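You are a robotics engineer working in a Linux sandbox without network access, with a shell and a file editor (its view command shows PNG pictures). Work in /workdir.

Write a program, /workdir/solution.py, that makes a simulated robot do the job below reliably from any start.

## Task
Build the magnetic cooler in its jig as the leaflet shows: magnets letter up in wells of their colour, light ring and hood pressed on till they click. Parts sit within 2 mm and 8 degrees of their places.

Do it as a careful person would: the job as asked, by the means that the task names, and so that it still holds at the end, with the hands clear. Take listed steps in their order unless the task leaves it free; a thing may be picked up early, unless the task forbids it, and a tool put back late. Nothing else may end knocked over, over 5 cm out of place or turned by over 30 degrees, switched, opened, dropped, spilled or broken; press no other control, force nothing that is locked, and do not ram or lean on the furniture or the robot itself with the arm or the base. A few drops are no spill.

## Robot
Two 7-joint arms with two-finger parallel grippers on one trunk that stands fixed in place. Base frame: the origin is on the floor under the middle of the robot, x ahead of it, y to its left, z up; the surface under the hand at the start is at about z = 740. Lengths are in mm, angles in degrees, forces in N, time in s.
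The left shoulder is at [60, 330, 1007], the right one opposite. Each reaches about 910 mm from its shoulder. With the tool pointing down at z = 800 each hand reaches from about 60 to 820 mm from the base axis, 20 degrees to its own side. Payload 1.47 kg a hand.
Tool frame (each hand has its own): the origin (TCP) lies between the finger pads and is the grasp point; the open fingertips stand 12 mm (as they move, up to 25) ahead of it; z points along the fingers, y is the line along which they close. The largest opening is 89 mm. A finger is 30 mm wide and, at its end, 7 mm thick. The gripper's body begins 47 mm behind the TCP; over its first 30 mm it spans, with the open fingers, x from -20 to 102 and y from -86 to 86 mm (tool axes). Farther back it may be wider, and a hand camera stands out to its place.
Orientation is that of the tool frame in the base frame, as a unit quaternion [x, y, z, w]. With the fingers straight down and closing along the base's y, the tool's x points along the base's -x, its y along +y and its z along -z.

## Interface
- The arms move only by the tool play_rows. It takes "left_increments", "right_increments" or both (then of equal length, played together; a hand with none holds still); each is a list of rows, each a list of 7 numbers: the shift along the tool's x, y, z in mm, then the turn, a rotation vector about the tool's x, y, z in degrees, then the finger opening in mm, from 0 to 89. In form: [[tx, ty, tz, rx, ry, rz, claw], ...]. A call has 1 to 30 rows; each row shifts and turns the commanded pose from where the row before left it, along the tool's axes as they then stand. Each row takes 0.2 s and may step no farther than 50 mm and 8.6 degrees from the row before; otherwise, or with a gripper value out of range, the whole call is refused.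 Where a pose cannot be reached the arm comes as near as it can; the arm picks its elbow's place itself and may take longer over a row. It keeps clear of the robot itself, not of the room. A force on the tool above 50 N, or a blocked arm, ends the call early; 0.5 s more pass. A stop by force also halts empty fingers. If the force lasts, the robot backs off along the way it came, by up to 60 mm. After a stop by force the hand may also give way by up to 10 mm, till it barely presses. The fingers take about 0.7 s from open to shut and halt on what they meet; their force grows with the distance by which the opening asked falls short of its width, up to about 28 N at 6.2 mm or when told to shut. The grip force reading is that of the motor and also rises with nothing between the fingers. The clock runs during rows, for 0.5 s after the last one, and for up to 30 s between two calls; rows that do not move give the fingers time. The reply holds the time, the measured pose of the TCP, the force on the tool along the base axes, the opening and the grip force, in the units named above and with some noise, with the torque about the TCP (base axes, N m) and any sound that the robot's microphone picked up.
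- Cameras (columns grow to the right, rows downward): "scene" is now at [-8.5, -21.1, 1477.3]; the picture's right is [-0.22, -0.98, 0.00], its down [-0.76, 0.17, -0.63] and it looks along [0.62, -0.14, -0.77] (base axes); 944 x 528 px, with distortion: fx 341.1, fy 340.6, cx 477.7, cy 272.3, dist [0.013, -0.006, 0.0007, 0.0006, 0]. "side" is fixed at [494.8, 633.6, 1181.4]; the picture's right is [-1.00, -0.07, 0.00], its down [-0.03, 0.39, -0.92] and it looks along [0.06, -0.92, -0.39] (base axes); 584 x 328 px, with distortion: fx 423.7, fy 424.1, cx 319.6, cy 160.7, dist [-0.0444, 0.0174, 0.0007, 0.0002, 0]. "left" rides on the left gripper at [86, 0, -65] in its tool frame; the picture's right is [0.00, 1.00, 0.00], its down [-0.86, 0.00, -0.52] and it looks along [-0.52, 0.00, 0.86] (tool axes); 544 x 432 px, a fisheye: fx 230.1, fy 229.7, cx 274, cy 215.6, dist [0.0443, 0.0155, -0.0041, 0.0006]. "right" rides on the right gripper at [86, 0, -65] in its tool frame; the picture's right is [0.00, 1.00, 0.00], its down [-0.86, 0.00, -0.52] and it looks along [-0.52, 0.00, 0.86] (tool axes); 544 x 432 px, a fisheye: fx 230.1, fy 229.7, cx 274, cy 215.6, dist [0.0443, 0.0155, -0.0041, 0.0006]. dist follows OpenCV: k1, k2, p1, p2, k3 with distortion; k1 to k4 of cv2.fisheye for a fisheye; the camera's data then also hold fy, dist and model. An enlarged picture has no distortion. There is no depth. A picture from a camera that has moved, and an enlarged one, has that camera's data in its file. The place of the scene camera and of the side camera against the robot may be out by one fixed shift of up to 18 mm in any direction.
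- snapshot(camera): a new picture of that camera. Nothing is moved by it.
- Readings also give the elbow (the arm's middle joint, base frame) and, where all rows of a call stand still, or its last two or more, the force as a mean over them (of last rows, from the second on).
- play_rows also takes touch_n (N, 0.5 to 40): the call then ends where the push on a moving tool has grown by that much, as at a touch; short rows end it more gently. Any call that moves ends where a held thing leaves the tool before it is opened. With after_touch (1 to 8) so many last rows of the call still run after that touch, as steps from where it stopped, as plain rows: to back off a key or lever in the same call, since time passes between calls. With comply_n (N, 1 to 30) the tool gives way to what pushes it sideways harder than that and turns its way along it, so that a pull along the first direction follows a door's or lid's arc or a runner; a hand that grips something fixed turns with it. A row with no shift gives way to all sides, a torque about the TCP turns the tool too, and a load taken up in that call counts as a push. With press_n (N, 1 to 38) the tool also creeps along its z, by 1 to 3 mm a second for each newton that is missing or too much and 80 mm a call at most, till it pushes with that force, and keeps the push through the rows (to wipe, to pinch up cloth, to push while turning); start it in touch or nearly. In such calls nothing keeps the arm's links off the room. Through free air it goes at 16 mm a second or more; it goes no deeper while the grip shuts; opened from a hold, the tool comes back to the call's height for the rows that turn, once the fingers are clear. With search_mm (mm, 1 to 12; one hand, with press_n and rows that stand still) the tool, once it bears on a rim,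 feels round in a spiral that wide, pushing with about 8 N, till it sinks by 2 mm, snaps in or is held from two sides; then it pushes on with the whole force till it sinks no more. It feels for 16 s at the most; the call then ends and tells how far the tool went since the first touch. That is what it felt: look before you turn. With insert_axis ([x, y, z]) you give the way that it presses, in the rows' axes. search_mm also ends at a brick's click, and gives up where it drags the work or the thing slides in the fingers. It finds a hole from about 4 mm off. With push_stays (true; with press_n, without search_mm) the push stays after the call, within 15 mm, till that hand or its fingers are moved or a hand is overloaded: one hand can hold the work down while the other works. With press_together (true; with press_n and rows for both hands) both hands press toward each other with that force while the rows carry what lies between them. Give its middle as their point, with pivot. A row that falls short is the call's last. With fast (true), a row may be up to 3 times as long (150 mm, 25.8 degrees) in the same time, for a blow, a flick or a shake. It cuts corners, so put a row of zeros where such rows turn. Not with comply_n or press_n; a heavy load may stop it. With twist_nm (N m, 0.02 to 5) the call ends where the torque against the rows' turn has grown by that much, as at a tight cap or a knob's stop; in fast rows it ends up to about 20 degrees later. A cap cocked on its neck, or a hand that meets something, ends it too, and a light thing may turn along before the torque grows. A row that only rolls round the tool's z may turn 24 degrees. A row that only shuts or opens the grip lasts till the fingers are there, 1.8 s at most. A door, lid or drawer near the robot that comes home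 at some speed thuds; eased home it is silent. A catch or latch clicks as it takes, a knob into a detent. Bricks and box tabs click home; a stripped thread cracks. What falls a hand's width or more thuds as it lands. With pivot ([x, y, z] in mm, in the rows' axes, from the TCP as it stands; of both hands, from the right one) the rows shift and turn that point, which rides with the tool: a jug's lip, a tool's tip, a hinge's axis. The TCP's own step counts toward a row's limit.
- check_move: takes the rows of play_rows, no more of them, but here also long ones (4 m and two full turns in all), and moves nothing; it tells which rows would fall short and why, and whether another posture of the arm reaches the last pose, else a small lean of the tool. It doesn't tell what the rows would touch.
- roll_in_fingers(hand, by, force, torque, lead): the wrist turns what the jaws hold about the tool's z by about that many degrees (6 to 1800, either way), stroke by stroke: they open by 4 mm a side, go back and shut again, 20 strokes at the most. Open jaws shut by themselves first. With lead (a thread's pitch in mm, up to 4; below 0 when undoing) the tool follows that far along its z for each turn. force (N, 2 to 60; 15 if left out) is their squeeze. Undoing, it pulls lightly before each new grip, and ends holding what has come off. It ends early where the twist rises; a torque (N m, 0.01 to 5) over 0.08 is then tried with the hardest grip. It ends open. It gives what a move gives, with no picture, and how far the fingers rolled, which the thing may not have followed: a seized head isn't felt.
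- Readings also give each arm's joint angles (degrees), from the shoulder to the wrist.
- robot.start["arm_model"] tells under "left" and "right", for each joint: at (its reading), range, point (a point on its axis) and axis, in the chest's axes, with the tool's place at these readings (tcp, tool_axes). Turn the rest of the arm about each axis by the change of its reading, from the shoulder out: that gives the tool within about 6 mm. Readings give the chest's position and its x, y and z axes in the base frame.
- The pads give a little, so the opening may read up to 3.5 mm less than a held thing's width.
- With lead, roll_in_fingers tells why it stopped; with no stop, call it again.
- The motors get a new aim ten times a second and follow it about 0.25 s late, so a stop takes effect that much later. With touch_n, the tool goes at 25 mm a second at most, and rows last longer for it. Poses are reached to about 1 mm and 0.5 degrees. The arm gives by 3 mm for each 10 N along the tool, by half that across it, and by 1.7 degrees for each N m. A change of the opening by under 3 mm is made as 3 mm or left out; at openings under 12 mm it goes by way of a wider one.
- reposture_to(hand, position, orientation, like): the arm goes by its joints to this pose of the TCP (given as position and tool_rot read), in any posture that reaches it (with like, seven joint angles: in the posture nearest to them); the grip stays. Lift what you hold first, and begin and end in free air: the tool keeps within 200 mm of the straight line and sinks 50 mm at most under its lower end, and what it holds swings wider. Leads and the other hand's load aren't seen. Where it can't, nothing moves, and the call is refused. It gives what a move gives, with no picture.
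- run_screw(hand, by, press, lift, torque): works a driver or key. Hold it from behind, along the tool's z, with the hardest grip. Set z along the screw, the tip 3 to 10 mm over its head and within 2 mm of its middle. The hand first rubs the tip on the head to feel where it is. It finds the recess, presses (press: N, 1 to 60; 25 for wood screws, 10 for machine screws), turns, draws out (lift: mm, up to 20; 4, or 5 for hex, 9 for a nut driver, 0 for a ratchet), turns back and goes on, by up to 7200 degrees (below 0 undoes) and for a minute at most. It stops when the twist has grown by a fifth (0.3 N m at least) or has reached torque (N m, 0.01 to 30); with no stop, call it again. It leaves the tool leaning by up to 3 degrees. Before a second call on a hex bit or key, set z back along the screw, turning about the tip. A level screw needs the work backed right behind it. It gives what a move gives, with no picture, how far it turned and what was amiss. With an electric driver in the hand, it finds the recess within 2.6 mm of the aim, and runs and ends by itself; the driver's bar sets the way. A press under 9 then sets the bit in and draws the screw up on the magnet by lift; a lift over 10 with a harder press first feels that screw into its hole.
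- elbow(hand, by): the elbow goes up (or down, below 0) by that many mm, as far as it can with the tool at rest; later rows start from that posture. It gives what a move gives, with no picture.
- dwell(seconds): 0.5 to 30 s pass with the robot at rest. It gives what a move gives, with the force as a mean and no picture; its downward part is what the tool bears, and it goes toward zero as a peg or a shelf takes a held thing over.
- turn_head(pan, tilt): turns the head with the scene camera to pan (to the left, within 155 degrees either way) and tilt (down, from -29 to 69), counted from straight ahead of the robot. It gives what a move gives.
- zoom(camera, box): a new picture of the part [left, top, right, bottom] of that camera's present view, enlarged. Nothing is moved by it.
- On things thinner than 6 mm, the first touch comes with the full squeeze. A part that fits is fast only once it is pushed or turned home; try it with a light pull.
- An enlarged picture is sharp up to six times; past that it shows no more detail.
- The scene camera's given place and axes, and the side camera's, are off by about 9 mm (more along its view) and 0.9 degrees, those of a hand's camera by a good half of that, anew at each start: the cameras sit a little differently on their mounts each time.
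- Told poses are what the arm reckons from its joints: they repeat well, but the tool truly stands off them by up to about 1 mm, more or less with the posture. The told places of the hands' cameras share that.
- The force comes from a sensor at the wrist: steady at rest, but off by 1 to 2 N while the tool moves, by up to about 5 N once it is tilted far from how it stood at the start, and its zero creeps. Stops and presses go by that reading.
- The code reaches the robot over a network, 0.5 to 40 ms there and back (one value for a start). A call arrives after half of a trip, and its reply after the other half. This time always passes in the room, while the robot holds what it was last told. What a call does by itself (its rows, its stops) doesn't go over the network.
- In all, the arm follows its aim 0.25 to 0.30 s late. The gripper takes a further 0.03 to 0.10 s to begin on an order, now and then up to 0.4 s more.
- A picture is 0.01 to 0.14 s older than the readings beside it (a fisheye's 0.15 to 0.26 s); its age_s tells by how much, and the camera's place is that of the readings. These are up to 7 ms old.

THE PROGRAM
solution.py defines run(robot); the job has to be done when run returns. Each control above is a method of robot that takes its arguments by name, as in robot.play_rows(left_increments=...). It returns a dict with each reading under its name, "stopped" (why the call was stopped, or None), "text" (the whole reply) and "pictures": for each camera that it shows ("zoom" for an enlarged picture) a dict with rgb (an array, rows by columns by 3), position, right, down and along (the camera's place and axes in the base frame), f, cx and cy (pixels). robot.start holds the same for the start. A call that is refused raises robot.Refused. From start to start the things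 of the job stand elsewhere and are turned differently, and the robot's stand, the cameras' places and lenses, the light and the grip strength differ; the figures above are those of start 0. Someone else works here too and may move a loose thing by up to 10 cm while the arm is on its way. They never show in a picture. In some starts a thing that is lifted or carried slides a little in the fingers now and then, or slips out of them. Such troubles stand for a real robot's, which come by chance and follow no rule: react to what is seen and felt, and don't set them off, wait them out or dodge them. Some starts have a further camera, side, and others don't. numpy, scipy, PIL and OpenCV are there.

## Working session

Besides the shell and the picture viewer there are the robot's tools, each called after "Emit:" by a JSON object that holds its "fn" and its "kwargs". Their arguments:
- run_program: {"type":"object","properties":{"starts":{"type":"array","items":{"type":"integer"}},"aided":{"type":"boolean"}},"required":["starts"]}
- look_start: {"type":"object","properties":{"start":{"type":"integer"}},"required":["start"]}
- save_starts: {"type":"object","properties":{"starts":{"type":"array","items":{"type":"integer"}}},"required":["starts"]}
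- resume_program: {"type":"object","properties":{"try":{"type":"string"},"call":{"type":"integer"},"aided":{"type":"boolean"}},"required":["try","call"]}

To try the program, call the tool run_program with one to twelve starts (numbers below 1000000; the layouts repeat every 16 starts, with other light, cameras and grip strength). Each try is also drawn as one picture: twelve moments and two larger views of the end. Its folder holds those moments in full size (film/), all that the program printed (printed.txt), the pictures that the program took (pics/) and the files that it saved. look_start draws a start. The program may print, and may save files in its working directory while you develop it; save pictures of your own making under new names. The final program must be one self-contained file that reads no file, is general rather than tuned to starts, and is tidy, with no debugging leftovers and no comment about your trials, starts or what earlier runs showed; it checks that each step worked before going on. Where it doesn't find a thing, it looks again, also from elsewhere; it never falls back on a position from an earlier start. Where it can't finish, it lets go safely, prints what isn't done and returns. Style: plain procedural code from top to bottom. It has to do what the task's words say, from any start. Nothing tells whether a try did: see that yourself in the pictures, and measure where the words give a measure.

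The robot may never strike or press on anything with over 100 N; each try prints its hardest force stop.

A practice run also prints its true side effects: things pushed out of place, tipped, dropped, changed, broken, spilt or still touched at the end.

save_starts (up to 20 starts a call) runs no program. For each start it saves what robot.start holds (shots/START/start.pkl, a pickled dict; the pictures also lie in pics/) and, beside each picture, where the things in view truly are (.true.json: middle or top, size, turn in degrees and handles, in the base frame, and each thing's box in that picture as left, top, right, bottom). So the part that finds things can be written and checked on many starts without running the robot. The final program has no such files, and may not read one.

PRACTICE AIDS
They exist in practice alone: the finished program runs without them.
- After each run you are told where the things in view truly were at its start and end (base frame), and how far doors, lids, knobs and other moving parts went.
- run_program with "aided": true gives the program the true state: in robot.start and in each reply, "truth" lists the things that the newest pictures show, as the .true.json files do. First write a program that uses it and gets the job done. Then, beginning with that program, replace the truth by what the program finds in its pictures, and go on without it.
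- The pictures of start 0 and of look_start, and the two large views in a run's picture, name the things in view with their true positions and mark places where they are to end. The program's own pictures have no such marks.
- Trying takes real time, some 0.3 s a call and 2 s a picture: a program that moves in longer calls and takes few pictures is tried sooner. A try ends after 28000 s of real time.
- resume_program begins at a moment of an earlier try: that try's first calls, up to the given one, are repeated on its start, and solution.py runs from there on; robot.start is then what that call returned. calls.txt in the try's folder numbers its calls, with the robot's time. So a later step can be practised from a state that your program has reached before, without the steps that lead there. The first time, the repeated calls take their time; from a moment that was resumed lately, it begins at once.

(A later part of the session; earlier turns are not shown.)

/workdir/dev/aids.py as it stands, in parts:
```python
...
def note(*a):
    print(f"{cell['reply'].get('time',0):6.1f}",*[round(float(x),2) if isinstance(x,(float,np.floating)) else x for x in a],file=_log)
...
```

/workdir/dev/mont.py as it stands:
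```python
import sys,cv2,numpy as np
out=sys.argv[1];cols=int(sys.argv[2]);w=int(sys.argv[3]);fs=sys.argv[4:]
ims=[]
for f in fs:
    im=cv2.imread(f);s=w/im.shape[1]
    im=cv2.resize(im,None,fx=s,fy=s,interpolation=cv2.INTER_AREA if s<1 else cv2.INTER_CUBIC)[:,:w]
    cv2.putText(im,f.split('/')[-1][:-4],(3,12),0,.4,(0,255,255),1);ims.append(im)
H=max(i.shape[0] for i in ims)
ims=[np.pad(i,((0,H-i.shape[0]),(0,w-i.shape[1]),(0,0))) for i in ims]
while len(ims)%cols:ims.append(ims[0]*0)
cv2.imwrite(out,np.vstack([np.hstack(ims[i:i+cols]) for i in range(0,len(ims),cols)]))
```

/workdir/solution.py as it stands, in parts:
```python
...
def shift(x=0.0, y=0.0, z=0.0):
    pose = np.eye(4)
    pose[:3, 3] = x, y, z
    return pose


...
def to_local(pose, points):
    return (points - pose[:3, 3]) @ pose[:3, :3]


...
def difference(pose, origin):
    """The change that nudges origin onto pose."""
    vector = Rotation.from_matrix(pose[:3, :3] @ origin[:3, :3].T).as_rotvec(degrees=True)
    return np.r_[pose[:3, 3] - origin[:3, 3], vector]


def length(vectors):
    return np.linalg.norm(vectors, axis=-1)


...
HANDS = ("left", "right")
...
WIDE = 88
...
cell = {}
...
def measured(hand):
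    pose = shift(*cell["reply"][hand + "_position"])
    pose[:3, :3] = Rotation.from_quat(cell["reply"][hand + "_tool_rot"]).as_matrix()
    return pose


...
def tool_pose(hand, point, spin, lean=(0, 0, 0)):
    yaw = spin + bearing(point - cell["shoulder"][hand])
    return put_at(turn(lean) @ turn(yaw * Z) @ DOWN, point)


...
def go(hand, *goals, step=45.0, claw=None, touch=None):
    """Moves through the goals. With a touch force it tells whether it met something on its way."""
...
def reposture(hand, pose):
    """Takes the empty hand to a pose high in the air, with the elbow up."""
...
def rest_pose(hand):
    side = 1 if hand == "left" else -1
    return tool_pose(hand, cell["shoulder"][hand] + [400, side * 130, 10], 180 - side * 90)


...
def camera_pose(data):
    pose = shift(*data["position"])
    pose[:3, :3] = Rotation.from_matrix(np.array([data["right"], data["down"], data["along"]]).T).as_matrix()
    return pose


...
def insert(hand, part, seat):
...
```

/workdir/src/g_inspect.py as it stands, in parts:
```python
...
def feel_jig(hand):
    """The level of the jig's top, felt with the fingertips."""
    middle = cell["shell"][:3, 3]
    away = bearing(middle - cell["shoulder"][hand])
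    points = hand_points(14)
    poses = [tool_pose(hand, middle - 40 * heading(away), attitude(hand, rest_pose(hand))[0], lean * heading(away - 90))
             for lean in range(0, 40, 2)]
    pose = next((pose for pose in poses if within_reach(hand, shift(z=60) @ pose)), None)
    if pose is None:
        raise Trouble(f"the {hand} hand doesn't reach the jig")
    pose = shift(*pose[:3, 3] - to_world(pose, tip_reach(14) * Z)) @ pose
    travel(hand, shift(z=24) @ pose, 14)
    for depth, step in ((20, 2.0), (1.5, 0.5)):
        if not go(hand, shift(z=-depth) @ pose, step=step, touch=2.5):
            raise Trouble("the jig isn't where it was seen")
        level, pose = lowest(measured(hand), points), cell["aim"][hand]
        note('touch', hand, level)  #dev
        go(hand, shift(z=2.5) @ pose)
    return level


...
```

Emit:
{"fn": "run_program", "kwargs": {"starts": [2], "aided": true}}

```text
start 2: the program crashed; ended at 6 s after 4 calls; force stops 0; side effects: none; picture: runs/010_start2/film.png
truly, at the start (base frame, mm): disc magnet middle [546.0, 44.0, 757.0], turned 60.0 degrees; disc magnet middle [585.0, 215.0, 757.0], turned 63.0 degrees; disc magnet middle [385.0, -103.0, 757.0], turned 51.0 degrees; disc magnet middle [470.0, 169.0, 758.0], turned 92.0 degrees; disc magnet middle [367.0, -51.0, 757.0], turned -178.0 degrees; disc magnet middle [475.0, 267.0, 757.0], turned -163.0 degrees; copper block middle [551.0, 137.0, 758.0], turned -106.0 degrees; cooling tile middle [555.0, 100.0, 762.0], turned -90.0 degrees; heat sink middle [447.0, -300.0, 762.0], turned 178.0 degrees; ring fan middle [486.0, -169.0, 756.0], turned 48.0 degrees; light ring middle [357.0, -199.0, 758.0], turned -127.0 degrees; grille hood middle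 [548.0, -316.0, 766.0], turned 70.0 degrees; cooler shell middle [525.0, -30.0, 764.0], turned -90.0 degrees; cooler pallet middle [485.0, -30.0, 752.0], turned -90.0 degrees; green-sealed box middle [598.0, 435.0, 807.0], turned -90.0 degrees; red-sealed box middle [656.0, 433.0, 807.0], turned -90.0 degrees
truly, at the end (base frame, mm): disc magnet middle [546.0, 44.0, 757.0], turned 60.0 degrees; disc magnet middle [585.0, 215.0, 757.0], turned 63.0 degrees; disc magnet middle [385.0, -103.0, 757.0], turned 51.0 degrees; disc magnet middle [470.0, 169.0, 758.0], turned 92.0 degrees; disc magnet middle [367.0, -51.0, 757.0], turned -178.0 degrees; disc magnet middle [475.0, 267.0, 757.0], turned -163.0 degrees; copper block middle [551.0, 137.0, 758.0], turned -106.0 degrees; cooling tile middle [555.0, 100.0, 762.0], turned -90.0 degrees; heat sink middle [447.0, -300.0, 762.0], turned 178.0 degrees; ring fan middle [486.0, -169.0, 756.0], turned 48.0 degrees; light ring middle [357.0, -199.0, 758.0], turned -127.0 degrees; grille hood middle [548.0, -316.0, 766.0], turned 70.0 degrees; green-sealed box middle [598.0, 435.0, 807.0], turned -90.0 degrees; red-sealed box middle [656.0, 433.0, 807.0], turned -90.0 degrees; blue-sealed box middle [714.0, 435.0, 807.0], turned -90.0 degrees; ribbed foam stand middle [685.0, 435.0, 757.0], turned -90.0 degrees
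Traceback (most recent call last):
  File "solution.py", line 1116, in run
    T={t['name']:t for t in st['truth']+survey()}
                                        ~~~~~~^^
  File "solution.py", line 1112, in survey
    b=t['box'];c=im[b[1]:b[3]+1,b[0]:b[2]+1].reshape(-1,3);n='red magnet' if (c[:,0]/(c[:,1]+5)).max()>1.25 else 'blue magnet'
      ~^^^^^^^
KeyError: 'box'
```

```bash
cd /workdir; python - <<'E'
import sys;sys.path.insert(0,'dev');from sub import *
sub('dev/e7.py',"b=t['box'];c=im[b[1]:b[3]+1,b[0]:b[2]+1].reshape(-1,3)","d=r['pictures']['scene'];q=to_local(camera_pose(d),np.array(t['centre']));u=(d['f']*q[:2]/q[2]+[d['cx'],d['cy']]).astype(int);c=im[u[1]-11:u[1]+12,u[0]-11:u[0]+12].reshape(-1,3);c=c[c[:,2]>.85*c[:,1]]")
E
cat src/*.py dev/aids.py dev/e7.py > solution.py
```

```text
(no output)
```

Emit:
{"fn": "run_program", "kwargs": {"starts": [2], "aided": true}}

```text
start 2: the program crashed; ended at 36 s after 20 calls; force stops 0; side effects: cool shell is still touched; picture: runs/011_start2/film.png
truly, at the start (base frame, mm): disc magnet middle [546.0, 44.0, 757.0], turned 60.0 degrees; disc magnet middle [585.0, 215.0, 757.0], turned 63.0 degrees; disc magnet middle [385.0, -103.0, 757.0], turned 51.0 degrees; disc magnet middle [470.0, 169.0, 758.0], turned 92.0 degrees; disc magnet middle [367.0, -51.0, 757.0], turned -178.0 degrees; disc magnet middle [475.0, 267.0, 757.0], turned -163.0 degrees; copper block middle [551.0, 137.0, 758.0], turned -106.0 degrees; cooling tile middle [555.0, 100.0, 762.0], turned -90.0 degrees; heat sink middle [447.0, -300.0, 762.0], turned 178.0 degrees; ring fan middle [486.0, -169.0, 756.0], turned 48.0 degrees; light ring middle [357.0, -199.0, 758.0], turned -127.0 degrees; grille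 hood middle [548.0, -316.0, 766.0], turned 70.0 degrees; cooler shell middle [525.0, -30.0, 764.0], turned -90.0 degrees; cooler pallet middle [485.0, -30.0, 752.0], turned -90.0 degrees; green-sealed box middle [598.0, 435.0, 807.0], turned -90.0 degrees; red-sealed box middle [656.0, 433.0, 807.0], turned -90.0 degrees
truly, at the end (base frame, mm): disc magnet middle [546.0, 44.0, 757.0], turned 60.0 degrees; disc magnet middle [585.0, 215.0, 757.0], turned 63.0 degrees; disc magnet middle [385.0, -103.0, 757.0], turned 51.0 degrees; disc magnet middle [470.0, 169.0, 758.0], turned 92.0 degrees; disc magnet middle [367.0, -51.0, 757.0], turned -178.0 degrees; disc magnet middle [475.0, 267.0, 757.0], turned -163.0 degrees; copper block middle [551.0, 137.0, 758.0], turned -106.0 degrees; cooling tile middle [555.0, 100.0, 762.0], turned -90.0 degrees; heat sink middle [447.0, -300.0, 762.0], turned 178.0 degrees; ring fan middle [486.0, -169.0, 756.0], turned 48.0 degrees; light ring middle [357.0, -199.0, 758.0], turned -127.0 degrees; grille hood middle [548.0, -316.0, 766.0], turned 70.0 degrees; cooler shell middle [525.0, -30.0, 764.0], turned -90.0 degrees; cooler pallet middle [485.0, -30.0, 752.0], turned -90.0 degrees; cooler leaflet middle [788.0, 9.0, 873.0], turned -95.0 degrees
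Traceback (most recent call last):
  File "solution.py", line 1118, in run
    for h in HANDS: calibrate(h)
                    ~~~~~~~~~^^^
  File "solution.py", line 751, in calibrate
    cell["shell"] = put_at(cell["shell"], [*cell["shell"][:2, 3], feel_jig(hand)])
                                                                  ~~~~~~~~^^^^^^
  File "solution.py", line 730, in feel_jig
    raise Trouble("the jig isn't where it was seen")
<run_path>.Trouble: the jig isn't where it was seen
```

```bash
cd /workdir; cat runs/011_start2/log.txt; sed -i 's/((20, 2.0), (1.5, 0.5))/((20, 2.0), (5, 0.5))/' src/g_inspect.py; cat src/*.py dev/aids.py dev/e7.py > solution.py
```

```text
  10.4 cal left 0.75
  10.4 mount left [ 0.08  1.   -4.55 -0.48  0.15  0.09  1.41 -2.8  -0.08 -0.    0.    0.71] 0.96
  12.5 cal left 0.8
  12.5 mount left [-0.07  1.3  -4.   -0.6  -0.08  0.57  1.09  0.12 -0.09  0.    0.01 -0.58] 1.21
  16.5 cal left 0.78
  16.5 mount left [ 3.17 -1.02 -5.12 -0.59 -0.14  0.56 -2.74  2.97 -0.06 -0.01  0.01 -0.05] 1.42
  20.6 cal left 0.83
  20.6 mount left [ 3.3  -0.98 -4.9  -0.58 -0.18  0.61  0.12  0.1  -0.05 -0.01  0.01 -0.07] 1.75
  22.3 cal left 0.77
  22.3 mount left [ 3.23 -1.   -4.84 -0.59 -0.16  0.55  0.04 -0.04 -0.05 -0.01  0.01  0.06] 1.77
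  26.4 cal left 0.77
  26.4 mount left [ 3.31 -0.92 -4.88 -0.57 -0.19  0.56  0.01  0.   -0.06 -0.01  0.01 -0.03] 1.83
  32.2 touch left 767.6
```

Emit:
{"fn": "run_program", "kwargs": {"starts": [2], "aided": true}}

```text
start 2: the program crashed; ended at 544 s after 467 calls; force stops 0; side effects: none; picture: runs/012_start2/film.png
truly, at the start (base frame, mm): disc magnet middle [546.0, 44.0, 757.0], turned 60.0 degrees; disc magnet middle [585.0, 215.0, 757.0], turned 63.0 degrees; disc magnet middle [385.0, -103.0, 757.0], turned 51.0 degrees; disc magnet middle [470.0, 169.0, 758.0], turned 92.0 degrees; disc magnet middle [367.0, -51.0, 757.0], turned -178.0 degrees; disc magnet middle [475.0, 267.0, 757.0], turned -163.0 degrees; copper block middle [551.0, 137.0, 758.0], turned -106.0 degrees; cooling tile middle [555.0, 100.0, 762.0], turned -90.0 degrees; heat sink middle [447.0, -300.0, 762.0], turned 178.0 degrees; ring fan middle [486.0, -169.0, 756.0], turned 48.0 degrees; light ring middle [357.0, -199.0, 758.0], turned -127.0 degrees; grille hood middle [548.0, -316.0, 766.0], turned 70.0 degrees; cooler shell middle [525.0, -30.0, 764.0], turned -90.0 degrees; cooler pallet middle [485.0, -30.0, 752.0], turned -90.0 degrees; green-sealed box middle [598.0, 435.0, 807.0], turned -90.0 degrees; red-sealed box middle [656.0, 433.0, 807.0], turned -90.0 degrees
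truly, at the end (base frame, mm): disc magnet middle [509.0, -21.0, 769.0], turned 57.0 degrees; disc magnet middle [542.0, -40.0, 769.0], turned -161.0 degrees; disc magnet middle [542.0, -21.0, 769.0], turned 35.0 degrees; disc magnet middle [525.0, -11.0, 769.0], turned 76.0 degrees; disc magnet middle [525.0, -49.0, 769.0], turned 152.0 degrees; disc magnet middle [509.0, -40.0, 769.0], turned -164.0 degrees; copper block middle [526.0, -31.0, 772.0], turned 180.0 degrees; cooling tile middle [426.0, 14.0, 754.0], turned -86.0 degrees; heat sink middle [447.0, -300.0, 762.0], turned 178.0 degrees; ring fan middle [486.0, -169.0, 756.0], turned 48.0 degrees; light ring middle [525.0, -31.0, 770.0], turned -98.0 degrees; grille hood middle [548.0, -316.0, 766.0], turned 70.0 degrees; cooler shell middle [525.0, -31.0, 764.0], turned -89.0 degrees; cooler pallet middle [485.0, -30.0, 752.0], turned -90.0 degrees; cooler leaflet middle [788.0, 9.0, 873.0], turned -95.0 degrees
red magnet [-0.3  -0.04  0.2   0.12  0.13  0.14] 1
red magnet [-0.14  0.31  0.5  -0.37  0.09 -0.1 ] 1
red magnet [ 0.2   0.16  0.19 -0.02 -0.26 -0.65] 1
blue magnet [-0.41  0.34  0.92  0.    0.53  0.09] 1
blue magnet [ 0.67  0.22  0.84  0.07 -0.51  0.25] 1
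blue magnet [-0.19 -0.2   0.    0.25 -0.43 -0.33] 1
no plan copper block
cooling tile the cooling tile isn't in the fingers
cooling tile the cooling tile isn't in the fingers
cooling tile the cooling tile isn't in the fingers
FAILED cooling tile
light ring the left arm didn't get to its goal (it fell short)
Traceback (most recent call last):
  File "solution.py", line 1137, in run
    if part['model'].get('clicks') and not cell['clicked'] and attempt<3: press(hand,part,38);continue
                                                                          ~~~~~^^^^^^^^^^^^^^
  File "solution.py", line 1071, in press
    go(hand, shift(z=20) @ cell["aim"][hand], step=8)
    ~~^^^^^^^^^^^^^^^^^^^^^^^^^^^^^^^^^^^^^^^^^^^^^^^
  File "solution.py", line 398, in go
    raise Trouble(f"the {hand} arm didn't get to its goal ({reply['stopped'] or 'it fell short'})")
<run_path>.Trouble: the left arm didn't get to its goal (it fell short)

During handling of the above exception, another exception occurred:

Traceback (most recent call last):
  File "solution.py", line 1150, in run
    go(h,shift(z=30)@cell['aim'][h],step=10)
    ~~^^^^^^^^^^^^^^^^^^^^^^^^^^^^^^^^^^^^^^
  File "solution.py", line 398, in go
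    raise Trouble(f"the {hand} arm didn't get to its goal ({reply['stopped'] or 'it fell short'})")
<run_path>.Trouble: the left arm didn't get to its goal (stopped in row 3 (left hand): the held thing left the tool; the commanded pose is now the measured one)
```

```bash
cd /workdir/runs/012_start2; grep -v " cal " log.txt | sed -n '7,9p;16,45p' | cut -c1-190; echo ...; grep -E "insert|AT SEAT|TROUBLE|press|plan_mov|closed|inspect" log.txt | cut -c1-230 | tail -n +5
```

```text
  33.2 touch left 763.8
  36.8 touch left 764.0
  37.7 mount left [ 3.37 -0.75 -5.34 -0.55 -0.13  0.43 -0.    0.   -0.   -0.01  0.01  0.  ] 1.61
  69.0 touch right 764.17
  72.3 touch right 763.87
  73.3 mount right [-3.32 -3.2  -2.41 -0.09 -0.   -0.37 -0.   -0.    0.    0.02  0.05 -0.01] 4.63
  77.5 inspect right red magnet [0.91] [545.39  44.01 756.86] 0.2 TRUE disc magnet [546.0, 44.0, 757.0] T0 Y60.0 [752.0, 762.0]
  77.5 marked 35.89 60.79
  79.0 pick right red magnet 0.87 [ 0.17 -0.16  0.    0.01 -0.02  0.  ] [ 0.   -0.   24.92] (np.float64(277.36044276540105), array([-0.14,  0.13,  0.  ]))
  81.2    glide 3 [-0.12 -0.2   3.52  0.27 -0.08 -0.03] [ 0.2 -0.4  0.2] False
  82.5    glide 1.5 [ 0.58  0.3   1.42 -0.25 -0.11 -0.03] [ 0.2  0.  -0.2] False
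  83.7    glide 0 [-0.42  0.1   0.52  0.23  0.43 -0.03] [0.2 0.  0. ] False
  85.3   closed 12.2 17.5 [0.  0.1 0.3]
  89.4   held 0.59 [-0.02 -0.74  0.   -0.15 -0.81 -0.02] 12.2
  89.4   free 0.58 [ 0.08 -0.76 -0.11 -0.25 -0.8  -0.04]
  90.9   held 0.68 [ 0.02  0.01 -0.01 -0.14  0.14 -0.03] 12.2
  90.9   free 0.67 [ 0.08  0.01 -0.07 -0.27  0.21 -0.05]
  90.9   assembly 0.49 [ 0.12  0.24 -0.23]
  92.8    glide 8.7 [-0.03 -0.26  9.05 -0.15  0.41  0.17] [ 0.3 -0.2 -0.3] False
  94.2    glide 7.3 [-0.53 -0.46  6.85 -0.16 -0.2  -0.35] [ 0.4 -0.2 -0.1] False
  95.4    glide 5.9 [ 0.57  0.54  5.75  0.35 -0.17  0.16] [ 0.3 -0.1 -0.3] False
  96.7    glide 0 [ 0.77  0.74  4.95  0.2  -0.23  0.16] [ 0.1 -0.3  0.4] True
  96.7   insert red magnet 0 short 3.75 False TRUE disc magnet [510.0, -19.0, 773.0] T1 Y60.0 [768.0, 778.0]
  98.7   held 0.64 [ 0.01 -0.02 -0.02 -0.12  0.2  -0.02] 12.2
  98.7   free 0.63 [ 0.98 -0.12 -1.02 -0.38  5.14  0.03]
  98.7   assembly 0.51 [ 0.03  0.17 -0.08]
 100.8    glide 8.7 [ 0.06 -0.2   8.22  0.02 -0.25 -0.33] [ 0.2 -0.3  0. ] False
 102.0    glide 7.3 [ 0.06 -0.4   7.22 -0.08 -0.21  0.18] [ 0.4 -0.2 -0.2] False
 103.1    glide 5.9 [0.16 0.8  6.12 0.04 0.36 0.18] [ 0.2 -0.5 -0.2] False
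 104.6    glide 0 [ 0.26  0.2   4.52 -0.05  0.15 -0.07] [ 0.4 -0.2 -0.5] True
 104.6   insert red magnet 0 short 3.32 False TRUE disc magnet [509.0, -20.0, 772.0] T1 Y59.0 [767.0, 778.0]
 110.8 inspect right red magnet [0.86] [508.07 -20.12 769.13] 0.47 TRUE disc magnet [509.0, -20.0, 769.0] T0 Y57.0 [764.0, 774.0]
 110.8 marked 34.89 42.38
...
 110.8 inspect right red magnet [0.86] [508.07 -20.12 769.13] 0.47 TRUE disc magnet [509.0, -20.0, 769.0] T0 Y57.0 [764.0, 774.0]
 110.8 AT SEAT red magnet [-0.3  -0.04  0.2   0.12  0.13  0.14]
 115.1 inspect right red magnet [0.92] [ 384.61 -102.96  757.2 ] 0.15 TRUE disc magnet [385.0, -103.0, 757.0] T0 Y51.0 [752.0, 762.0]
 122.9   closed 12.2 18.4 [ 0.3 -0.2  0.1]
 135.2   insert red magnet 0 short 3.06 False TRUE disc magnet [543.0, -20.0, 772.0] T4 Y36.0 [766.0, 777.0]
 142.0   insert red magnet 0 short 2.62 False TRUE disc magnet [543.0, -20.0, 772.0] T4 Y36.0 [766.0, 777.0]
 148.3 inspect right red magnet [0.84] [541.43 -19.68 769.18] 0.46 TRUE disc magnet [542.0, -20.0, 769.0] T0 Y36.0 [764.0, 774.0]
 148.3 AT SEAT red magnet [-0.14  0.31  0.5  -0.37  0.09 -0.1 ]
 152.3 inspect right red magnet [0.9] [366.54 -50.96 757.14] 0.09 TRUE disc magnet [367.0, -51.0, 757.0] T0 Y-178.0 [752.0, 762.0]
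 159.9   closed 12.2 17.4 [ 0.4 -0.2 -0.2]
 173.1   insert red magnet 0 short 0.37 False TRUE disc magnet [526.0, -48.0, 769.0] T1 Y151.0 [764.0, 774.0]
 178.6 inspect right red magnet [0.8] [525.44 -48.05 769.22] 0.07 TRUE disc magnet [526.0, -48.0, 769.0] T0 Y151.0 [764.0, 774.0]
 178.6 AT SEAT red magnet [ 0.2   0.16  0.19 -0.02 -0.26 -0.65]
 183.1 inspect right blue magnet [0.83] [469.27 168.83 758.29] 0.34 TRUE disc magnet [470.0, 169.0, 758.0] T0 Y92.0 [753.0, 763.0]
 191.2   closed 12.2 16.5 [ 0.4 -0.1 -0.2]
 203.8   insert blue magnet 0 short 4.73 False TRUE disc magnet [526.0, -10.0, 774.0] T0 Y77.0 [769.0, 779.0]
 211.5   insert blue magnet 0 short 4.83 False TRUE disc magnet [526.0, -10.0, 774.0] T1 Y77.0 [769.0, 779.0]
 217.5 inspect right blue magnet [0.53 0.81] [524.67 -10.25 769.71] 0.78 TRUE disc magnet [526.0, -10.0, 769.0] T0 Y76.0 [764.0, 774.0]
 217.5 AT SEAT blue magnet [-0.41  0.34  0.92  0.    0.53  0.09]
 230.8 inspect left blue magnet [0.82] [584.54 215.4  757.55] 0.24 TRUE disc magnet [585.0, 215.0, 757.0] T0 Y63.0 [752.0, 762.0]
 238.9   closed 11.5 18.3 [ 0.1 -0.4  0. ]
 253.1   insert blue magnet 0 short 2.86 False TRUE disc magnet [543.0, -39.0, 772.0] T0 Y-163.0 [767.0, 777.0]
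 260.1   insert blue magnet 0 short 4.59 False TRUE disc magnet [543.0, -39.0, 774.0] T0 Y-162.0 [769.0, 779.0]
 266.1 inspect left blue magnet [0.51 0.74] [543.22 -38.89 770.81] 0.38 TRUE disc magnet [543.0, -39.0, 769.0] T0 Y-161.0 [764.0, 774.0]
 266.1 AT SEAT blue magnet [ 0.67  0.22  0.84  0.07 -0.51  0.25]
 271.2 inspect left blue magnet [0.91] [474.79 267.03 757.44] 0.3 TRUE disc magnet [475.0, 267.0, 757.0] T0 Y-163.0 [752.0, 762.0]
 283.6   closed 12.2 17.5 [-0.2 -0.1  0.3]
 297.3   insert blue magnet 0 short 2.41 False TRUE disc magnet [510.0, -39.0, 772.0] T0 Y-164.0 [767.0, 777.0]
 304.4   insert blue magnet 0 short -0.28 False TRUE disc magnet [510.0, -40.0, 769.0] T0 Y-164.0 [764.0, 774.0]
 309.4 inspect left blue magnet [0.86] [509.54 -39.57 769.71] 0.34 TRUE disc magnet [509.0, -39.0, 769.0] T0 Y-164.0 [764.0, 774.0]
 309.4 AT SEAT blue magnet [-0.19 -0.2   0.    0.25 -0.43 -0.33]
 313.8 inspect left copper block [0.81] [550.55 136.93 758.49] 2.2 TRUE copper block [551.0, 137.0, 758.0] T0 Y-106.0 [752.0, 763.0]
 322.1   closed 17.9 16.8 [ 0.  -0.4  0.4]
 335.0   insert copper block 0 short 2.82 False TRUE copper block [527.0, -30.0, 773.0] T5 Y180.0 [766.0, 780.0]
 340.1 inspect left copper block [0.72] [527.72 -30.13 773.44] 8.65 TRUE copper block [526.0, -30.0, 772.0] T15 Y180.0 [764.0, 779.0]
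 348.4 inspect left cooling tile [0.94] [554.86  99.96 762.41] 0.45 TRUE cooling tile [555.0, 100.0, 762.0] T0 Y-90.0 [760.0, 764.0]
 348.4 plan_moving 27.78 [-0.    0.   23.08] 15 4 0 (np.float64(25.084929355562352), array([ 0.02,  0.45, -0.  ])) 0.0
 362.2   closed 14.7 16.6 [ 0.4 -0.2  0.2]
 378.4 inspect left cooling tile [0.9] [424.78  15.68 754.23] 1.06 TRUE cooling tile [425.0, 15.0, 754.0] T0 Y4.0 [752.0, 756.0]
 378.4 plan_moving 35.73 [-9.    0.   24.08] 15 4 0 (np.float64(224.3133467224551), array([ 0.28, -1.03,  0.  ])) 0.0
 389.1   closed 10.2 0.1 [ 0.6 -1.   5.2]
 389.1 TROUBLE the cooling tile isn't in the fingers
 393.5 inspect left cooling tile [0.96] [425.13  15.86 754.08] 0.34 TRUE cooling tile [426.0, 16.0, 754.0] T0 Y3.0 [752.0, 756.0]
 393.5 plan_moving 33.83 [ 0.   -0.   24.08] 15 4 0 (np.float64(44.33771645226457), array([-0.11,  0.32,  0.  ])) 0.0
 407.0   closed 14.7 16.4 [ 0.  -0.3 -0.2]
 423.3 inspect left cooling tile [0.88] [425.19  15.27 754.4 ] 1.23 TRUE cooling tile [426.0, 15.0, 754.0] T0 Y95.0 [752.0, 756.0]
 423.3 plan_moving 42.24 [ 9.    0.   24.08] 15 4 0 (np.float64(44.4114170216638), array([-0.04, -1.23,  0.  ])) 0.0
 433.9   closed 14.7 16.6 [ 0.1 -0.3  0.4]
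 449.8 inspect left cooling tile [0.91] [424.8   15.   753.89] 1.11 TRUE cooling tile [425.0, 15.0, 754.0] T0 Y-176.0 [752.0, 756.0]
 449.8 plan_moving 41.15 [12.   -0.   24.08] 15 4 0 (np.float64(43.694330573754584), array([ 0.2 , -1.09,  0.  ])) 0.0
 460.4   closed 14.7 17.3 [0.4 0.2 0. ]
 476.8 inspect left cooling tile [0.87] [424.85  14.7  754.05] 1.18 TRUE cooling tile [425.0, 14.0, 754.0] T0 Y-85.0 [752.0, 756.0]
 476.8 plan_moving 37.32 [-9.    0.   24.08] 15 4 0 (np.float64(224.61872391510713), array([ 0.22, -1.16,  0.  ])) 0.0
 487.4   closed 10.9 0.0 [ 0.4 -0.6  5.4]
 487.4 TROUBLE the cooling tile isn't in the fingers
 492.1 inspect left cooling tile [0.96] [424.99  13.89 754.39] 0.64 TRUE cooling tile [425.0, 14.0, 754.0] T0 Y-86.0 [752.0, 756.0]
 492.1 plan_moving 37.97 [ 0.   -0.   24.08] 15 4 0 (np.float64(135.00701796464978), array([-0.61,  0.18,  0.  ])) 0.0
 501.2   closed 11.2 0.0 [-0.3 -1.8  2.1]
 501.2 TROUBLE the cooling tile isn't in the fingers
 505.8 inspect left light ring [0.71] [ 357.15 -198.45  757.94] 0.13 TRUE light ring [357.0, -199.0, 758.0] T0 Y-127.0 [752.0, 764.0]
 514.3   closed 60.2 17.2 [ 0.4 -0.2 -0.1]
 527.3   insert light ring 0 short 1.04 False TRUE light ring [526.0, -31.0, 771.0] T0 Y-97.0 [765.0, 778.0]
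 532.6 inspect left light ring [0.69] [525.6  -30.47 771.24] 0.21 TRUE light ring [526.0, -31.0, 771.0] T0 Y-97.0 [765.0, 777.0]
 532.6 AT SEAT light ring [ 0.59  0.07  0.38 -0.24 -0.26  0.95]
 541.9   press light ring -0.12 -3.8 time: 541.9
 543.2 TROUBLE the left arm didn't get to its goal (it fell short)
```

```bash
cd /workdir; tail -32 runs/012_start2/log.txt | cut -c1-200 | grep -v -E "right_|glide"; cat > dev/e8.py <<'E'


def run(robot):
    st=robot.start
    cell.update(robot=robot,reply=st,clicked=False,claw={h:WIDE for h in HANDS})
    cell['shoulder']={h:np.array(st['chest position'])+np.array(st['arm_model'][h]['point'][0])@np.array(st['chest axes']) for h in HANDS}
    cell['aim']={h:measured(h) for h in HANDS}
    for h in HANDS: reposture(h,rest_pose(h))
    h='right'
    def mv(ds,**k):
        R=G[:3,:3];cell['reply']=robot.play_rows(right_increments=[[*map(float,np.array(d)@R),0,0,0,88] for d in ds],**k)
    def err(T): return difference(measured(h),T)
    for spin in(250,130):
        G=tool_pose(h,np.array([525,-30,860.]),spin)
        for step,n in((1.4,10),(.35,16)):
            go(h,shift(z=30)@G);go(h,G,step=3);note('plain',spin,step,err(G))
            for k in range(1,n+1): mv([[0,0,-step]]);note('  ',err(shift(z=-step*k)@G))
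        go(h,shift(z=30)@G);go(h,G,step=3);note('lateral x',err(G))
        for k in range(1,13): mv([[.2,0,0]]);note('  ',err(G))
        go(h,shift(z=30)@G);go(h,G,step=3);note('updown',err(G))
        for k in range(12): mv([[.15*(k>2),0,4],[0,0,0],[0,0,-2],[0,0,-1],[0,0,-1]]);note('  ',err(G))
E
cat src/*.py dev/aids.py dev/e8.py > solution.py
```

```text
 514.3   closed 60.2 17.2 [ 0.4 -0.2 -0.1]
 519.3   held 0.7 [-0.55  0.06 -0.45  0.09 -0.13  0.  ] 60.2
 519.3   free 0.7 [-0.48  0.06 -0.53  0.1  -0.06  0.  ]
 521.2   held 0.7 [ 0.05  0.02 -0.09 -0.03  0.   -0.  ] 60.2
 521.2   free 0.7 [ 0.07  0.02 -0.1  -0.03  0.02 -0.  ]
 521.2   assembly 0.33 [ 0.95 -0.06  0.98]
 527.3   insert light ring 0 short 1.04 False TRUE light ring [526.0, -31.0, 771.0] T0 Y-97.0 [765.0, 778.0]
 532.6 inspect left light ring [0.69] [525.6  -30.47 771.24] 0.21 TRUE light ring [526.0, -31.0, 771.0] T0 Y-97.0 [765.0, 777.0]
 532.6   assembly 0.27 [ 0.27 -0.28  0.99]
 532.6 AT SEAT light ring [ 0.59  0.07  0.38 -0.24 -0.26  0.95]
 541.9   press light ring -0.12 -3.8 time: 541.9
left_position: [530.0, -31.2, 796.6]
left_tool_rot: [0.762, -0.647, 0.003, 0.003]
left_force: [-9.8, 11.1, 37.5]
left_mean force: [-8.94, 9.85, 32.21]
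left_ft_torque: [0.22, 0.64, -0.2]
left_opening: 51.2
left_grip_force: 17.8
left_joint angles: [30.8, 35.3, 7.8, 97.4, -5.6, 47.4, -39.8]
left_elbow: [238.1, 215.0, 1216.1]
 543.2 TROUBLE the left arm didn't get to its goal (it fell short)
```

Emit:
{"fn": "run_program", "kwargs": {"starts": [2], "aided": true}}

```text
start 2: the program crashed; ended at 20 s after 15 calls; force stops 0; side effects: none; picture: runs/013_start2/film.png
truly, at the start (base frame, mm): disc magnet middle [546.0, 44.0, 757.0], turned 60.0 degrees; disc magnet middle [585.0, 215.0, 757.0], turned 63.0 degrees; disc magnet middle [385.0, -103.0, 757.0], turned 51.0 degrees; disc magnet middle [470.0, 169.0, 758.0], turned 92.0 degrees; disc magnet middle [367.0, -51.0, 757.0], turned -178.0 degrees; disc magnet middle [475.0, 267.0, 757.0], turned -163.0 degrees; copper block middle [551.0, 137.0, 758.0], turned -106.0 degrees; cooling tile middle [555.0, 100.0, 762.0], turned -90.0 degrees; heat sink middle [447.0, -300.0, 762.0], turned 178.0 degrees; ring fan middle [486.0, -169.0, 756.0], turned 48.0 degrees; light ring middle [357.0, -199.0, 758.0], turned -127.0 degrees; grille hood middle [548.0, -316.0, 766.0], turned 70.0 degrees; cooler shell middle [525.0, -30.0, 764.0], turned -90.0 degrees; cooler pallet middle [485.0, -30.0, 752.0], turned -90.0 degrees; green-sealed box middle [598.0, 435.0, 807.0], turned -90.0 degrees; red-sealed box middle [656.0, 433.0, 807.0], turned -90.0 degrees
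truly, at the end (base frame, mm): disc magnet middle [546.0, 44.0, 757.0], turned 60.0 degrees; disc magnet middle [585.0, 215.0, 757.0], turned 63.0 degrees; disc magnet middle [385.0, -103.0, 757.0], turned 51.0 degrees; disc magnet middle [470.0, 169.0, 758.0], turned 92.0 degrees; disc magnet middle [367.0, -51.0, 757.0], turned -178.0 degrees; disc magnet middle [475.0, 267.0, 757.0], turned -163.0 degrees; copper block middle [551.0, 137.0, 758.0], turned -106.0 degrees; cooling tile middle [555.0, 100.0, 762.0], turned -90.0 degrees; heat sink middle [447.0, -300.0, 762.0], turned 178.0 degrees; ring fan middle [486.0, -169.0, 756.0], turned 48.0 degrees; light ring middle [357.0, -199.0, 758.0], turned -127.0 degrees; grille hood middle [548.0, -316.0, 766.0], turned 70.0 degrees; cooler shell middle [525.0, -30.0, 764.0], turned -90.0 degrees; cooler pallet middle [485.0, -30.0, 752.0], turned -90.0 degrees; green-sealed box middle [598.0, 435.0, 807.0], turned -90.0 degrees; cooler leaflet middle [788.0, 9.0, 873.0], turned -95.0 degrees
Traceback (most recent call last):
  File "solution.py", line 1111, in run
    go(h,shift(z=30)@G);go(h,G,step=3);note('plain',spin,step,err(G))
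    ~~^^^^^^^^^^^^^^^^^
  File "solution.py", line 398, in go
    raise Trouble(f"the {hand} arm didn't get to its goal ({reply['stopped'] or 'it fell short'})")
<run_path>.Trouble: the right arm didn't get to its goal (it fell short)
```

```bash
cd /workdir; cut -c8- runs/013_start2/log.txt | pr -2 -t -w 150
```

```text
plain 250 1.4 [ 0.3  -0.3   1.4	  0.25 -0.05  0.06]			      [ 0.3  -0.3   1.5	  0.25 -0.05  0.06]
   [ 0.1  -0.1	 1.1   0.25 -0.05  0.06]				      [ 0.3  -0.1   1.1	  0.25 -0.05  0.06]
   [ 0.2  -0.1	 1.5   0.25 -0.05  0.06]				      [ 0.1  -0.3   1.2	  0.25 -0.05  0.06]
   [ 0.3  -0.2	 1.8   0.25 -0.05  0.06]				      [ 0.3  -0.2   1.6	  0.25 -0.05  0.06]
   [ 0.4  -0.1	 0.9   0.25 -0.05  0.06]				      [ 0.4  -0.2   0.9	  0.25 -0.05  0.06]
   [ 0.7  -0.2	 1.3   0.25 -0.05  0.06]
```

```bash
cd /workdir; sed -i "s/        R=G\[:3,:3\];/        cell['aim'][h]=shift(*np.sum(ds,0))@cell['aim'][h];R=G[:3,:3];/" dev/e8.py; cat src/*.py dev/aids.py dev/e8.py > solution.py
```

```text
(no output)
```

Emit:
{"fn": "run_program", "kwargs": {"starts": [2], "aided": true}}

```text
start 2: the program ran to its end; ended at 139 s after 118 calls; force stops 0; side effects: none; picture: runs/014_start2/film.png
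truly, at the start (base frame, mm): disc magnet middle [546.0, 44.0, 757.0], turned 60.0 degrees; disc magnet middle [585.0, 215.0, 757.0], turned 63.0 degrees; disc magnet middle [385.0, -103.0, 757.0], turned 51.0 degrees; disc magnet middle [470.0, 169.0, 758.0], turned 92.0 degrees; disc magnet middle [367.0, -51.0, 757.0], turned -178.0 degrees; disc magnet middle [475.0, 267.0, 757.0], turned -163.0 degrees; copper block middle [551.0, 137.0, 758.0], turned -106.0 degrees; cooling tile middle [555.0, 100.0, 762.0], turned -90.0 degrees; heat sink middle [447.0, -300.0, 762.0], turned 178.0 degrees; ring fan middle [486.0, -169.0, 756.0], turned 48.0 degrees; light ring middle [357.0, -199.0, 758.0], turned -127.0 degrees; grille hood middle [548.0, -316.0, 766.0], turned 70.0 degrees; cooler shell middle [525.0, -30.0, 764.0], turned -90.0 degrees; cooler pallet middle [485.0, -30.0, 752.0], turned -90.0 degrees; green-sealed box middle [598.0, 435.0, 807.0], turned -90.0 degrees; red-sealed box middle [656.0, 433.0, 807.0], turned -90.0 degrees
truly, at the end (base frame, mm): disc magnet middle [546.0, 44.0, 757.0], turned 60.0 degrees; disc magnet middle [585.0, 215.0, 757.0], turned 63.0 degrees; disc magnet middle [385.0, -103.0, 757.0], turned 51.0 degrees; disc magnet middle [470.0, 169.0, 758.0], turned 92.0 degrees; disc magnet middle [367.0, -51.0, 757.0], turned -178.0 degrees; disc magnet middle [475.0, 267.0, 757.0], turned -163.0 degrees; copper block middle [551.0, 137.0, 758.0], turned -106.0 degrees; cooling tile middle [555.0, 100.0, 762.0], turned -90.0 degrees; heat sink middle [447.0, -300.0, 762.0], turned 178.0 degrees; ring fan middle [486.0, -169.0, 756.0], turned 48.0 degrees; light ring middle [357.0, -199.0, 758.0], turned -127.0 degrees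; grille hood middle [548.0, -316.0, 766.0], turned 70.0 degrees; cooler shell middle [525.0, -30.0, 764.0], turned -90.0 degrees; cooler pallet middle [485.0, -30.0, 752.0], turned -90.0 degrees; green-sealed box middle [598.0, 435.0, 807.0], turned -90.0 degrees; cooler leaflet middle [788.0, 9.0, 873.0], turned -95.0 degrees
```

```bash
cd /workdir; cut -c8- runs/014_start2/log.txt | tr -s ' ' | pr -2 -t -w 110 | expand | tr -s ' '
```

```text
plain 250 1.4 [ 0.3 -0.3 1.4 0.25 -0.05 0.06] plain 130 1.4 [-1. 0.5 1.3 0.08 -0.24 0.02]
 [ 0.1 -0.1 1.1 0.25 -0.05 0.06] [-1. 0.7 1.2 -0.02 -0.11 0.02]
 [ 0.2 -0.1 1.5 0.25 -0.05 0.06] [-1.1 0.5 1.1 -0.03 -0.23 0.02]
 [ 0.3 -0.2 1.8 0.25 -0.05 0.06] [-1.1 0.7 1.2 0.08 -0.24 0.02]
 [ 0.4 -0.1 0.9 0.25 -0.05 0.06] [-1.1 0.7 0.9 0.08 -0.24 0.02]
 [ 0.7 -0.2 1.3 0.25 -0.05 0.06] [-1.1 0.7 1.4 0.08 -0.24 0.02]
 [ 0.3 -0.3 1.5 0.25 -0.05 0.06] [-1. 0.8 0.6 -0.02 -0.11 0.02]
 [ 0.3 -0.1 1.1 0.25 -0.05 0.06] [-1. 0.8 1.2 0.08 -0.24 0.02]
 [ 0.1 -0.3 1.2 0.25 -0.05 0.06] [-1. 0.9 1.4 -0.03 -0.23 0.02]
 [ 0.3 -0.2 1.6 0.25 -0.05 0.06] [-1.1 0.6 0.2 -0.02 -0.11 0.02]
 [ 0.4 -0.2 0.9 0.25 -0.05 0.06] [-1.1 0.9 0.9 -0.03 -0.23 0.02]
plain 250 0.35 [-0.1 0. 1.6 0.25 -0.05 0.06] plain 130 0.35 [-0.6 0.7 0.3 -0.03 -0.23 0.02]
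 [-0.2 0.2 1.15 0.25 -0.05 0.06] [-0.6 0.8 0.85 0.08 -0.24 0.02]
 [ 0. 0.3 1.9 0.25 -0.05 0.06] [-0.6 0.8 -0.1 0.08 -0.24 0.02]
 [-0.1 0.3 2.25 0.25 -0.05 0.06] [-0.6 0.8 0.35 0.08 -0.24 0.02]
 [ 0. 0.3 1.5 0.25 -0.05 0.06] [-0.6 0.8 0.7 0.08 -0.24 0.02]
 [ 0. 0.3 1.95 0.25 -0.05 0.06] [-0.4 0.8 0.15 0.08 -0.24 0.02]
 [ 0.1 0.3 2.3 0.25 -0.05 0.06] [-0.4 0.8 0.6 0.08 -0.24 0.02]
 [ 0.3 0.2 1.65 0.25 -0.05 0.06] [-0.3 0.8 0.95 0.08 -0.24 0.02]
 [ 0.2 0.2 2. 0.25 -0.05 0.06] [-0.4 0.6 0.3 0.08 -0.24 0.02]
 [ 0.3 0.2 2.35 0.25 -0.05 0.06] [-0.4 0.6 0.75 0.08 -0.24 0.02]
 [ 0.3 0.2 1.6 0.25 -0.05 0.06] [-0.4 0.6 1.1 0.08 -0.24 0.02]
 [ 0.3 0.2 1.95 0.25 -0.05 0.06] [-0.6 0.7 0.45 0.08 -0.24 0.02]
 [ 0.3 0.2 2.4 0.25 -0.05 0.06] [-0.6 0.7 0.8 0.08 -0.24 0.02]
 [ 0.3 0.2 2.65 0.25 -0.05 0.06] [-0.6 0.7 1.15 0.08 -0.24 0.02]
 [ 0. 0.1 2.2 0.25 -0.05 0.06] [-0.6 0.7 1.5 0.08 -0.24 0.02]
 [ 0.1 0.1 2.65 0.25 -0.05 0.06] [-0.6 0.7 0.75 0.08 -0.24 0.02]
 [ 0.1 0.1 3. 0.25 -0.05 0.06] [-0.6 0.7 1.2 0.08 -0.24 0.02]
lateral x [ 0.2 -0.2 1.1 0.25 -0.05 0.06] lateral x [-0.9 0. 1.1 -0.03 -0.23 0.02]
 [ 0.3 -0.1 1.3 0.25 -0.05 0.06] [-0.9 0. 1.3 0.08 -0.24 0.02]
 [ 0.3 -0.1 1.3 0.25 -0.05 0.06] [-0.9 0.1 1.3 0.08 -0.24 0.02]
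 [ 1.1 -0.3 1.4 0.25 -0.05 0.06] [ 0.4 1.1 1.1 0.08 -0.24 0.02]
 [ 1.1 -0.3 1.4 0.25 -0.05 0.06] [ 0.5 1.1 1.2 0.08 -0.24 0.02]
 [ 1.1 -0.3 1.4 0.25 -0.05 0.06] [ 0.5 1.1 1.2 0.08 -0.24 0.02]
 [ 1.1 -0.3 1.4 0.25 -0.05 0.06] [ 0.5 1.1 1.2 0.08 -0.24 0.02]
 [ 1.1 -0.3 1.4 0.25 -0.05 0.06] [ 0.5 1.1 1.2 0.08 -0.24 0.02]
 [ 1.1 -0.3 1.4 0.25 -0.05 0.06] [ 1.6 0.9 1.1 0.08 -0.24 0.02]
 [ 2.4 0.6 1.4 0.25 -0.05 0.06] [ 1.5 1. 1.1 0.08 -0.24 0.02]
 [ 2.3 0.6 1.3 0.25 -0.05 0.06] [ 1.5 1. 1.2 0.08 -0.24 0.02]
 [ 2.3 0.6 1.3 0.25 -0.05 0.06] [ 1.5 1. 1.2 0.08 -0.24 0.02]
 [ 2.3 0.6 1.3 0.25 -0.05 0.06] [ 1.5 1. 1.2 0.08 -0.24 0.02]
updown [ 0.4 0.4 1.2 0.25 -0.05 0.06] updown [-0.1 1. 1.2 -0.23 0.03 0.02]
 [ 0.5 0.4 1.1 0.25 -0.05 0.06] [ 0. 1.2 1.6 -0.11 0.02 0.02]
 [ 0.4 0.3 1.2 0.25 -0.05 0.06] [ 0.1 1.1 1.8 -0.11 0.02 0.02]
 [ 0.3 0.2 0.9 0.25 -0.05 0.06] [ 0. 1.3 1.1 -0.11 0.02 0.02]
 [ 0.3 0.3 0.8 0.25 -0.05 0.06] [ 0. 1.3 1. -0.23 0.03 0.02]
 [ 0.2 0.2 0.8 0.25 -0.05 0.06] [ 0.1 1.4 1.5 -0.11 0.02 0.02]
 [ 0.5 0.3 0.8 0.25 -0.05 0.06] [ 0.4 1.3 1.4 -0.11 0.02 0.02]
 [ 0.6 0.4 0.9 0.25 -0.05 0.06] [ 0.2 0.9 1.6 -0.11 0.02 0.02]
 [ 0.7 0.5 0.9 0.25 -0.05 0.06] [ 0. 1.1 1.7 -0.11 0.02 0.02]
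 [ 0.8 0.5 0.9 0.25 -0.05 0.06] [ 0.4 0.8 1. -0.23 0.03 0.02]
 [ 0.7 0.4 0.7 0.25 -0.05 0.06] [ 0.5 1. 1.5 -0.11 0.02 0.02]
 [ 0.9 0.6 0.8 0.25 -0.05 0.06] [ 0.4 0.4 1.4 -0.11 0.02 0.02]
 [ 0.9 0.7 1.1 0.25 -0.05 0.06] [ 0.6 0.6 1.7 -0.11 0.02 0.02]
```

```bash
cd /workdir; cat > dev/e8.py <<'E'


def run(robot):
    st=robot.start
    cell.update(robot=robot,reply=st,clicked=False,claw={h:WIDE for h in HANDS})
    cell['shoulder']={h:np.array(st['chest position'])+np.array(st['arm_model'][h]['point'][0])@np.array(st['chest axes']) for h in HANDS}
    cell['aim']={h:measured(h) for h in HANDS}
    for h in HANDS: reposture(h,rest_pose(h))
    h='right';rng=np.random.default_rng(0)
    for k in range(10):
        G=tool_pose(h,np.array([rng.uniform(520,660),rng.uniform(-180,0),860.]),rng.uniform(60,300))
        for mode in(0,1):
            go(h,shift(*rng.normal(size=2)*5,25)@G);go(h,shift(z=4+4*mode)@G,step=3);o=[]
            for i in range(8):
                e=difference(G,measured(h))[:3]*[1,1,0];o.append(length(e))
                if length(e)<.2: break
                a=shift(*e*.8)@cell['aim'][h]
                if mode==0: go(h,shift(z=3)@a,shift(z=3)@a,shift(z=1.5)@a,a)
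                else: go(h,shift(z=-1)@a)
            go(h,shift(z=-4)@cell['aim'][h],step=.8,touch=3)
            note(mode,np.array(o),'->',length(difference(G,measured(h))[:2]))
E
cat src/*.py dev/aids.py dev/e8.py > solution.py
```

```text
(no output)
```

Emit:
{"fn": "run_program", "kwargs": {"starts": [2], "aided": true}}

```text
start 2: the program ran to its end; ended at 265 s after 172 calls; force stops 0; side effects: none; picture: runs/015_start2/film.png
truly, at the start (base frame, mm): disc magnet middle [546.0, 44.0, 757.0], turned 60.0 degrees; disc magnet middle [585.0, 215.0, 757.0], turned 63.0 degrees; disc magnet middle [385.0, -103.0, 757.0], turned 51.0 degrees; disc magnet middle [470.0, 169.0, 758.0], turned 92.0 degrees; disc magnet middle [367.0, -51.0, 757.0], turned -178.0 degrees; disc magnet middle [475.0, 267.0, 757.0], turned -163.0 degrees; copper block middle [551.0, 137.0, 758.0], turned -106.0 degrees; cooling tile middle [555.0, 100.0, 762.0], turned -90.0 degrees; heat sink middle [447.0, -300.0, 762.0], turned 178.0 degrees; ring fan middle [486.0, -169.0, 756.0], turned 48.0 degrees; light ring middle [357.0, -199.0, 758.0], turned -127.0 degrees; grille hood middle [548.0, -316.0, 766.0], turned 70.0 degrees; cooler shell middle [525.0, -30.0, 764.0], turned -90.0 degrees; cooler pallet middle [485.0, -30.0, 752.0], turned -90.0 degrees; green-sealed box middle [598.0, 435.0, 807.0], turned -90.0 degrees; red-sealed box middle [656.0, 433.0, 807.0], turned -90.0 degrees
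truly, at the end (base frame, mm): disc magnet middle [546.0, 44.0, 757.0], turned 60.0 degrees; disc magnet middle [585.0, 215.0, 757.0], turned 63.0 degrees; disc magnet middle [385.0, -103.0, 757.0], turned 51.0 degrees; disc magnet middle [470.0, 169.0, 758.0], turned 92.0 degrees; disc magnet middle [367.0, -51.0, 757.0], turned -178.0 degrees; disc magnet middle [475.0, 267.0, 757.0], turned -163.0 degrees; copper block middle [551.0, 137.0, 758.0], turned -106.0 degrees; cooling tile middle [555.0, 100.0, 762.0], turned -90.0 degrees; heat sink middle [447.0, -300.0, 762.0], turned 178.0 degrees; ring fan middle [486.0, -169.0, 756.0], turned 48.0 degrees; light ring middle [357.0, -199.0, 758.0], turned -127.0 degrees; grille hood middle [548.0, -316.0, 766.0], turned 70.0 degrees; cooler shell middle [525.0, -30.0, 764.0], turned -90.0 degrees; cooler pallet middle [485.0, -30.0, 752.0], turned -90.0 degrees; cooler leaflet middle [788.0, 9.0, 873.0], turned -95.0 degrees; green-sealed box middle [598.0, 435.0, 807.0], turned -90.0 degrees
```

```bash
cd /workdir; cut -c8- runs/015_start2/log.txt | sort -s -k1,1; cd runs/012_start2; python ../../dev/mont.py /tmp/a.png 5 360 k0090* k019[0-9]*{held,assembly}* k032[5-9]* k0340* k0521* 2>&1 | tail -1
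```

```text
0 [0.98 0.55 0.47 0.62 0.52 0.54 0.67 0.65] -> 0.29
0 [0.81 0.53 0.33 0.49 0.63 0.89 0.7  0.65] -> 0.75
0 [0.67 0.63 0.83 0.29 0.32 0.52 0.13] -> 0.31
0 [0.31 0.44 0.91 0.01] -> 0.13
0 [0.52 0.22 0.81 0.36 0.24 0.29 0.28 0.23] -> 0.39
0 [0.2  0.15] -> 0.22
0 [0.16] -> 0.12
0 [0.18] -> 0.32
0 [0.66 0.58 0.7  1.16 0.28 0.16] -> 0.17
0 [0.86 1.2  0.37 0.58 0.69 0.47 0.47 0.36] -> 0.42
1 [0.74 0.31 0.68 0.77 0.38 0.38 1.18 0.38] -> 0.38
1 [0.6  0.55 0.76 0.35 0.45 0.17] -> 0.18
1 [0.72 0.51 0.41 0.58 0.99 0.37 0.5  0.26] -> 0.22
1 [0.35 0.35 0.82 0.49 0.93 0.21 0.42 0.71] -> 0.72
1 [0.28 0.57 0.63 0.62 0.49 0.72 0.48 0.45] -> 0.11
1 [0.46 0.75 0.55 0.61 0.55 0.75 0.85 0.42] -> 0.85
1 [0.61 0.33 0.41 0.82 0.24 0.53 0.8  0.44] -> 0.41
1 [0.26 0.18] -> 0.23
1 [0.57 0.65 0.57 0.66 0.3  0.65 0.35 0.45] -> 0.35
1 [0.17] -> 0.37
```

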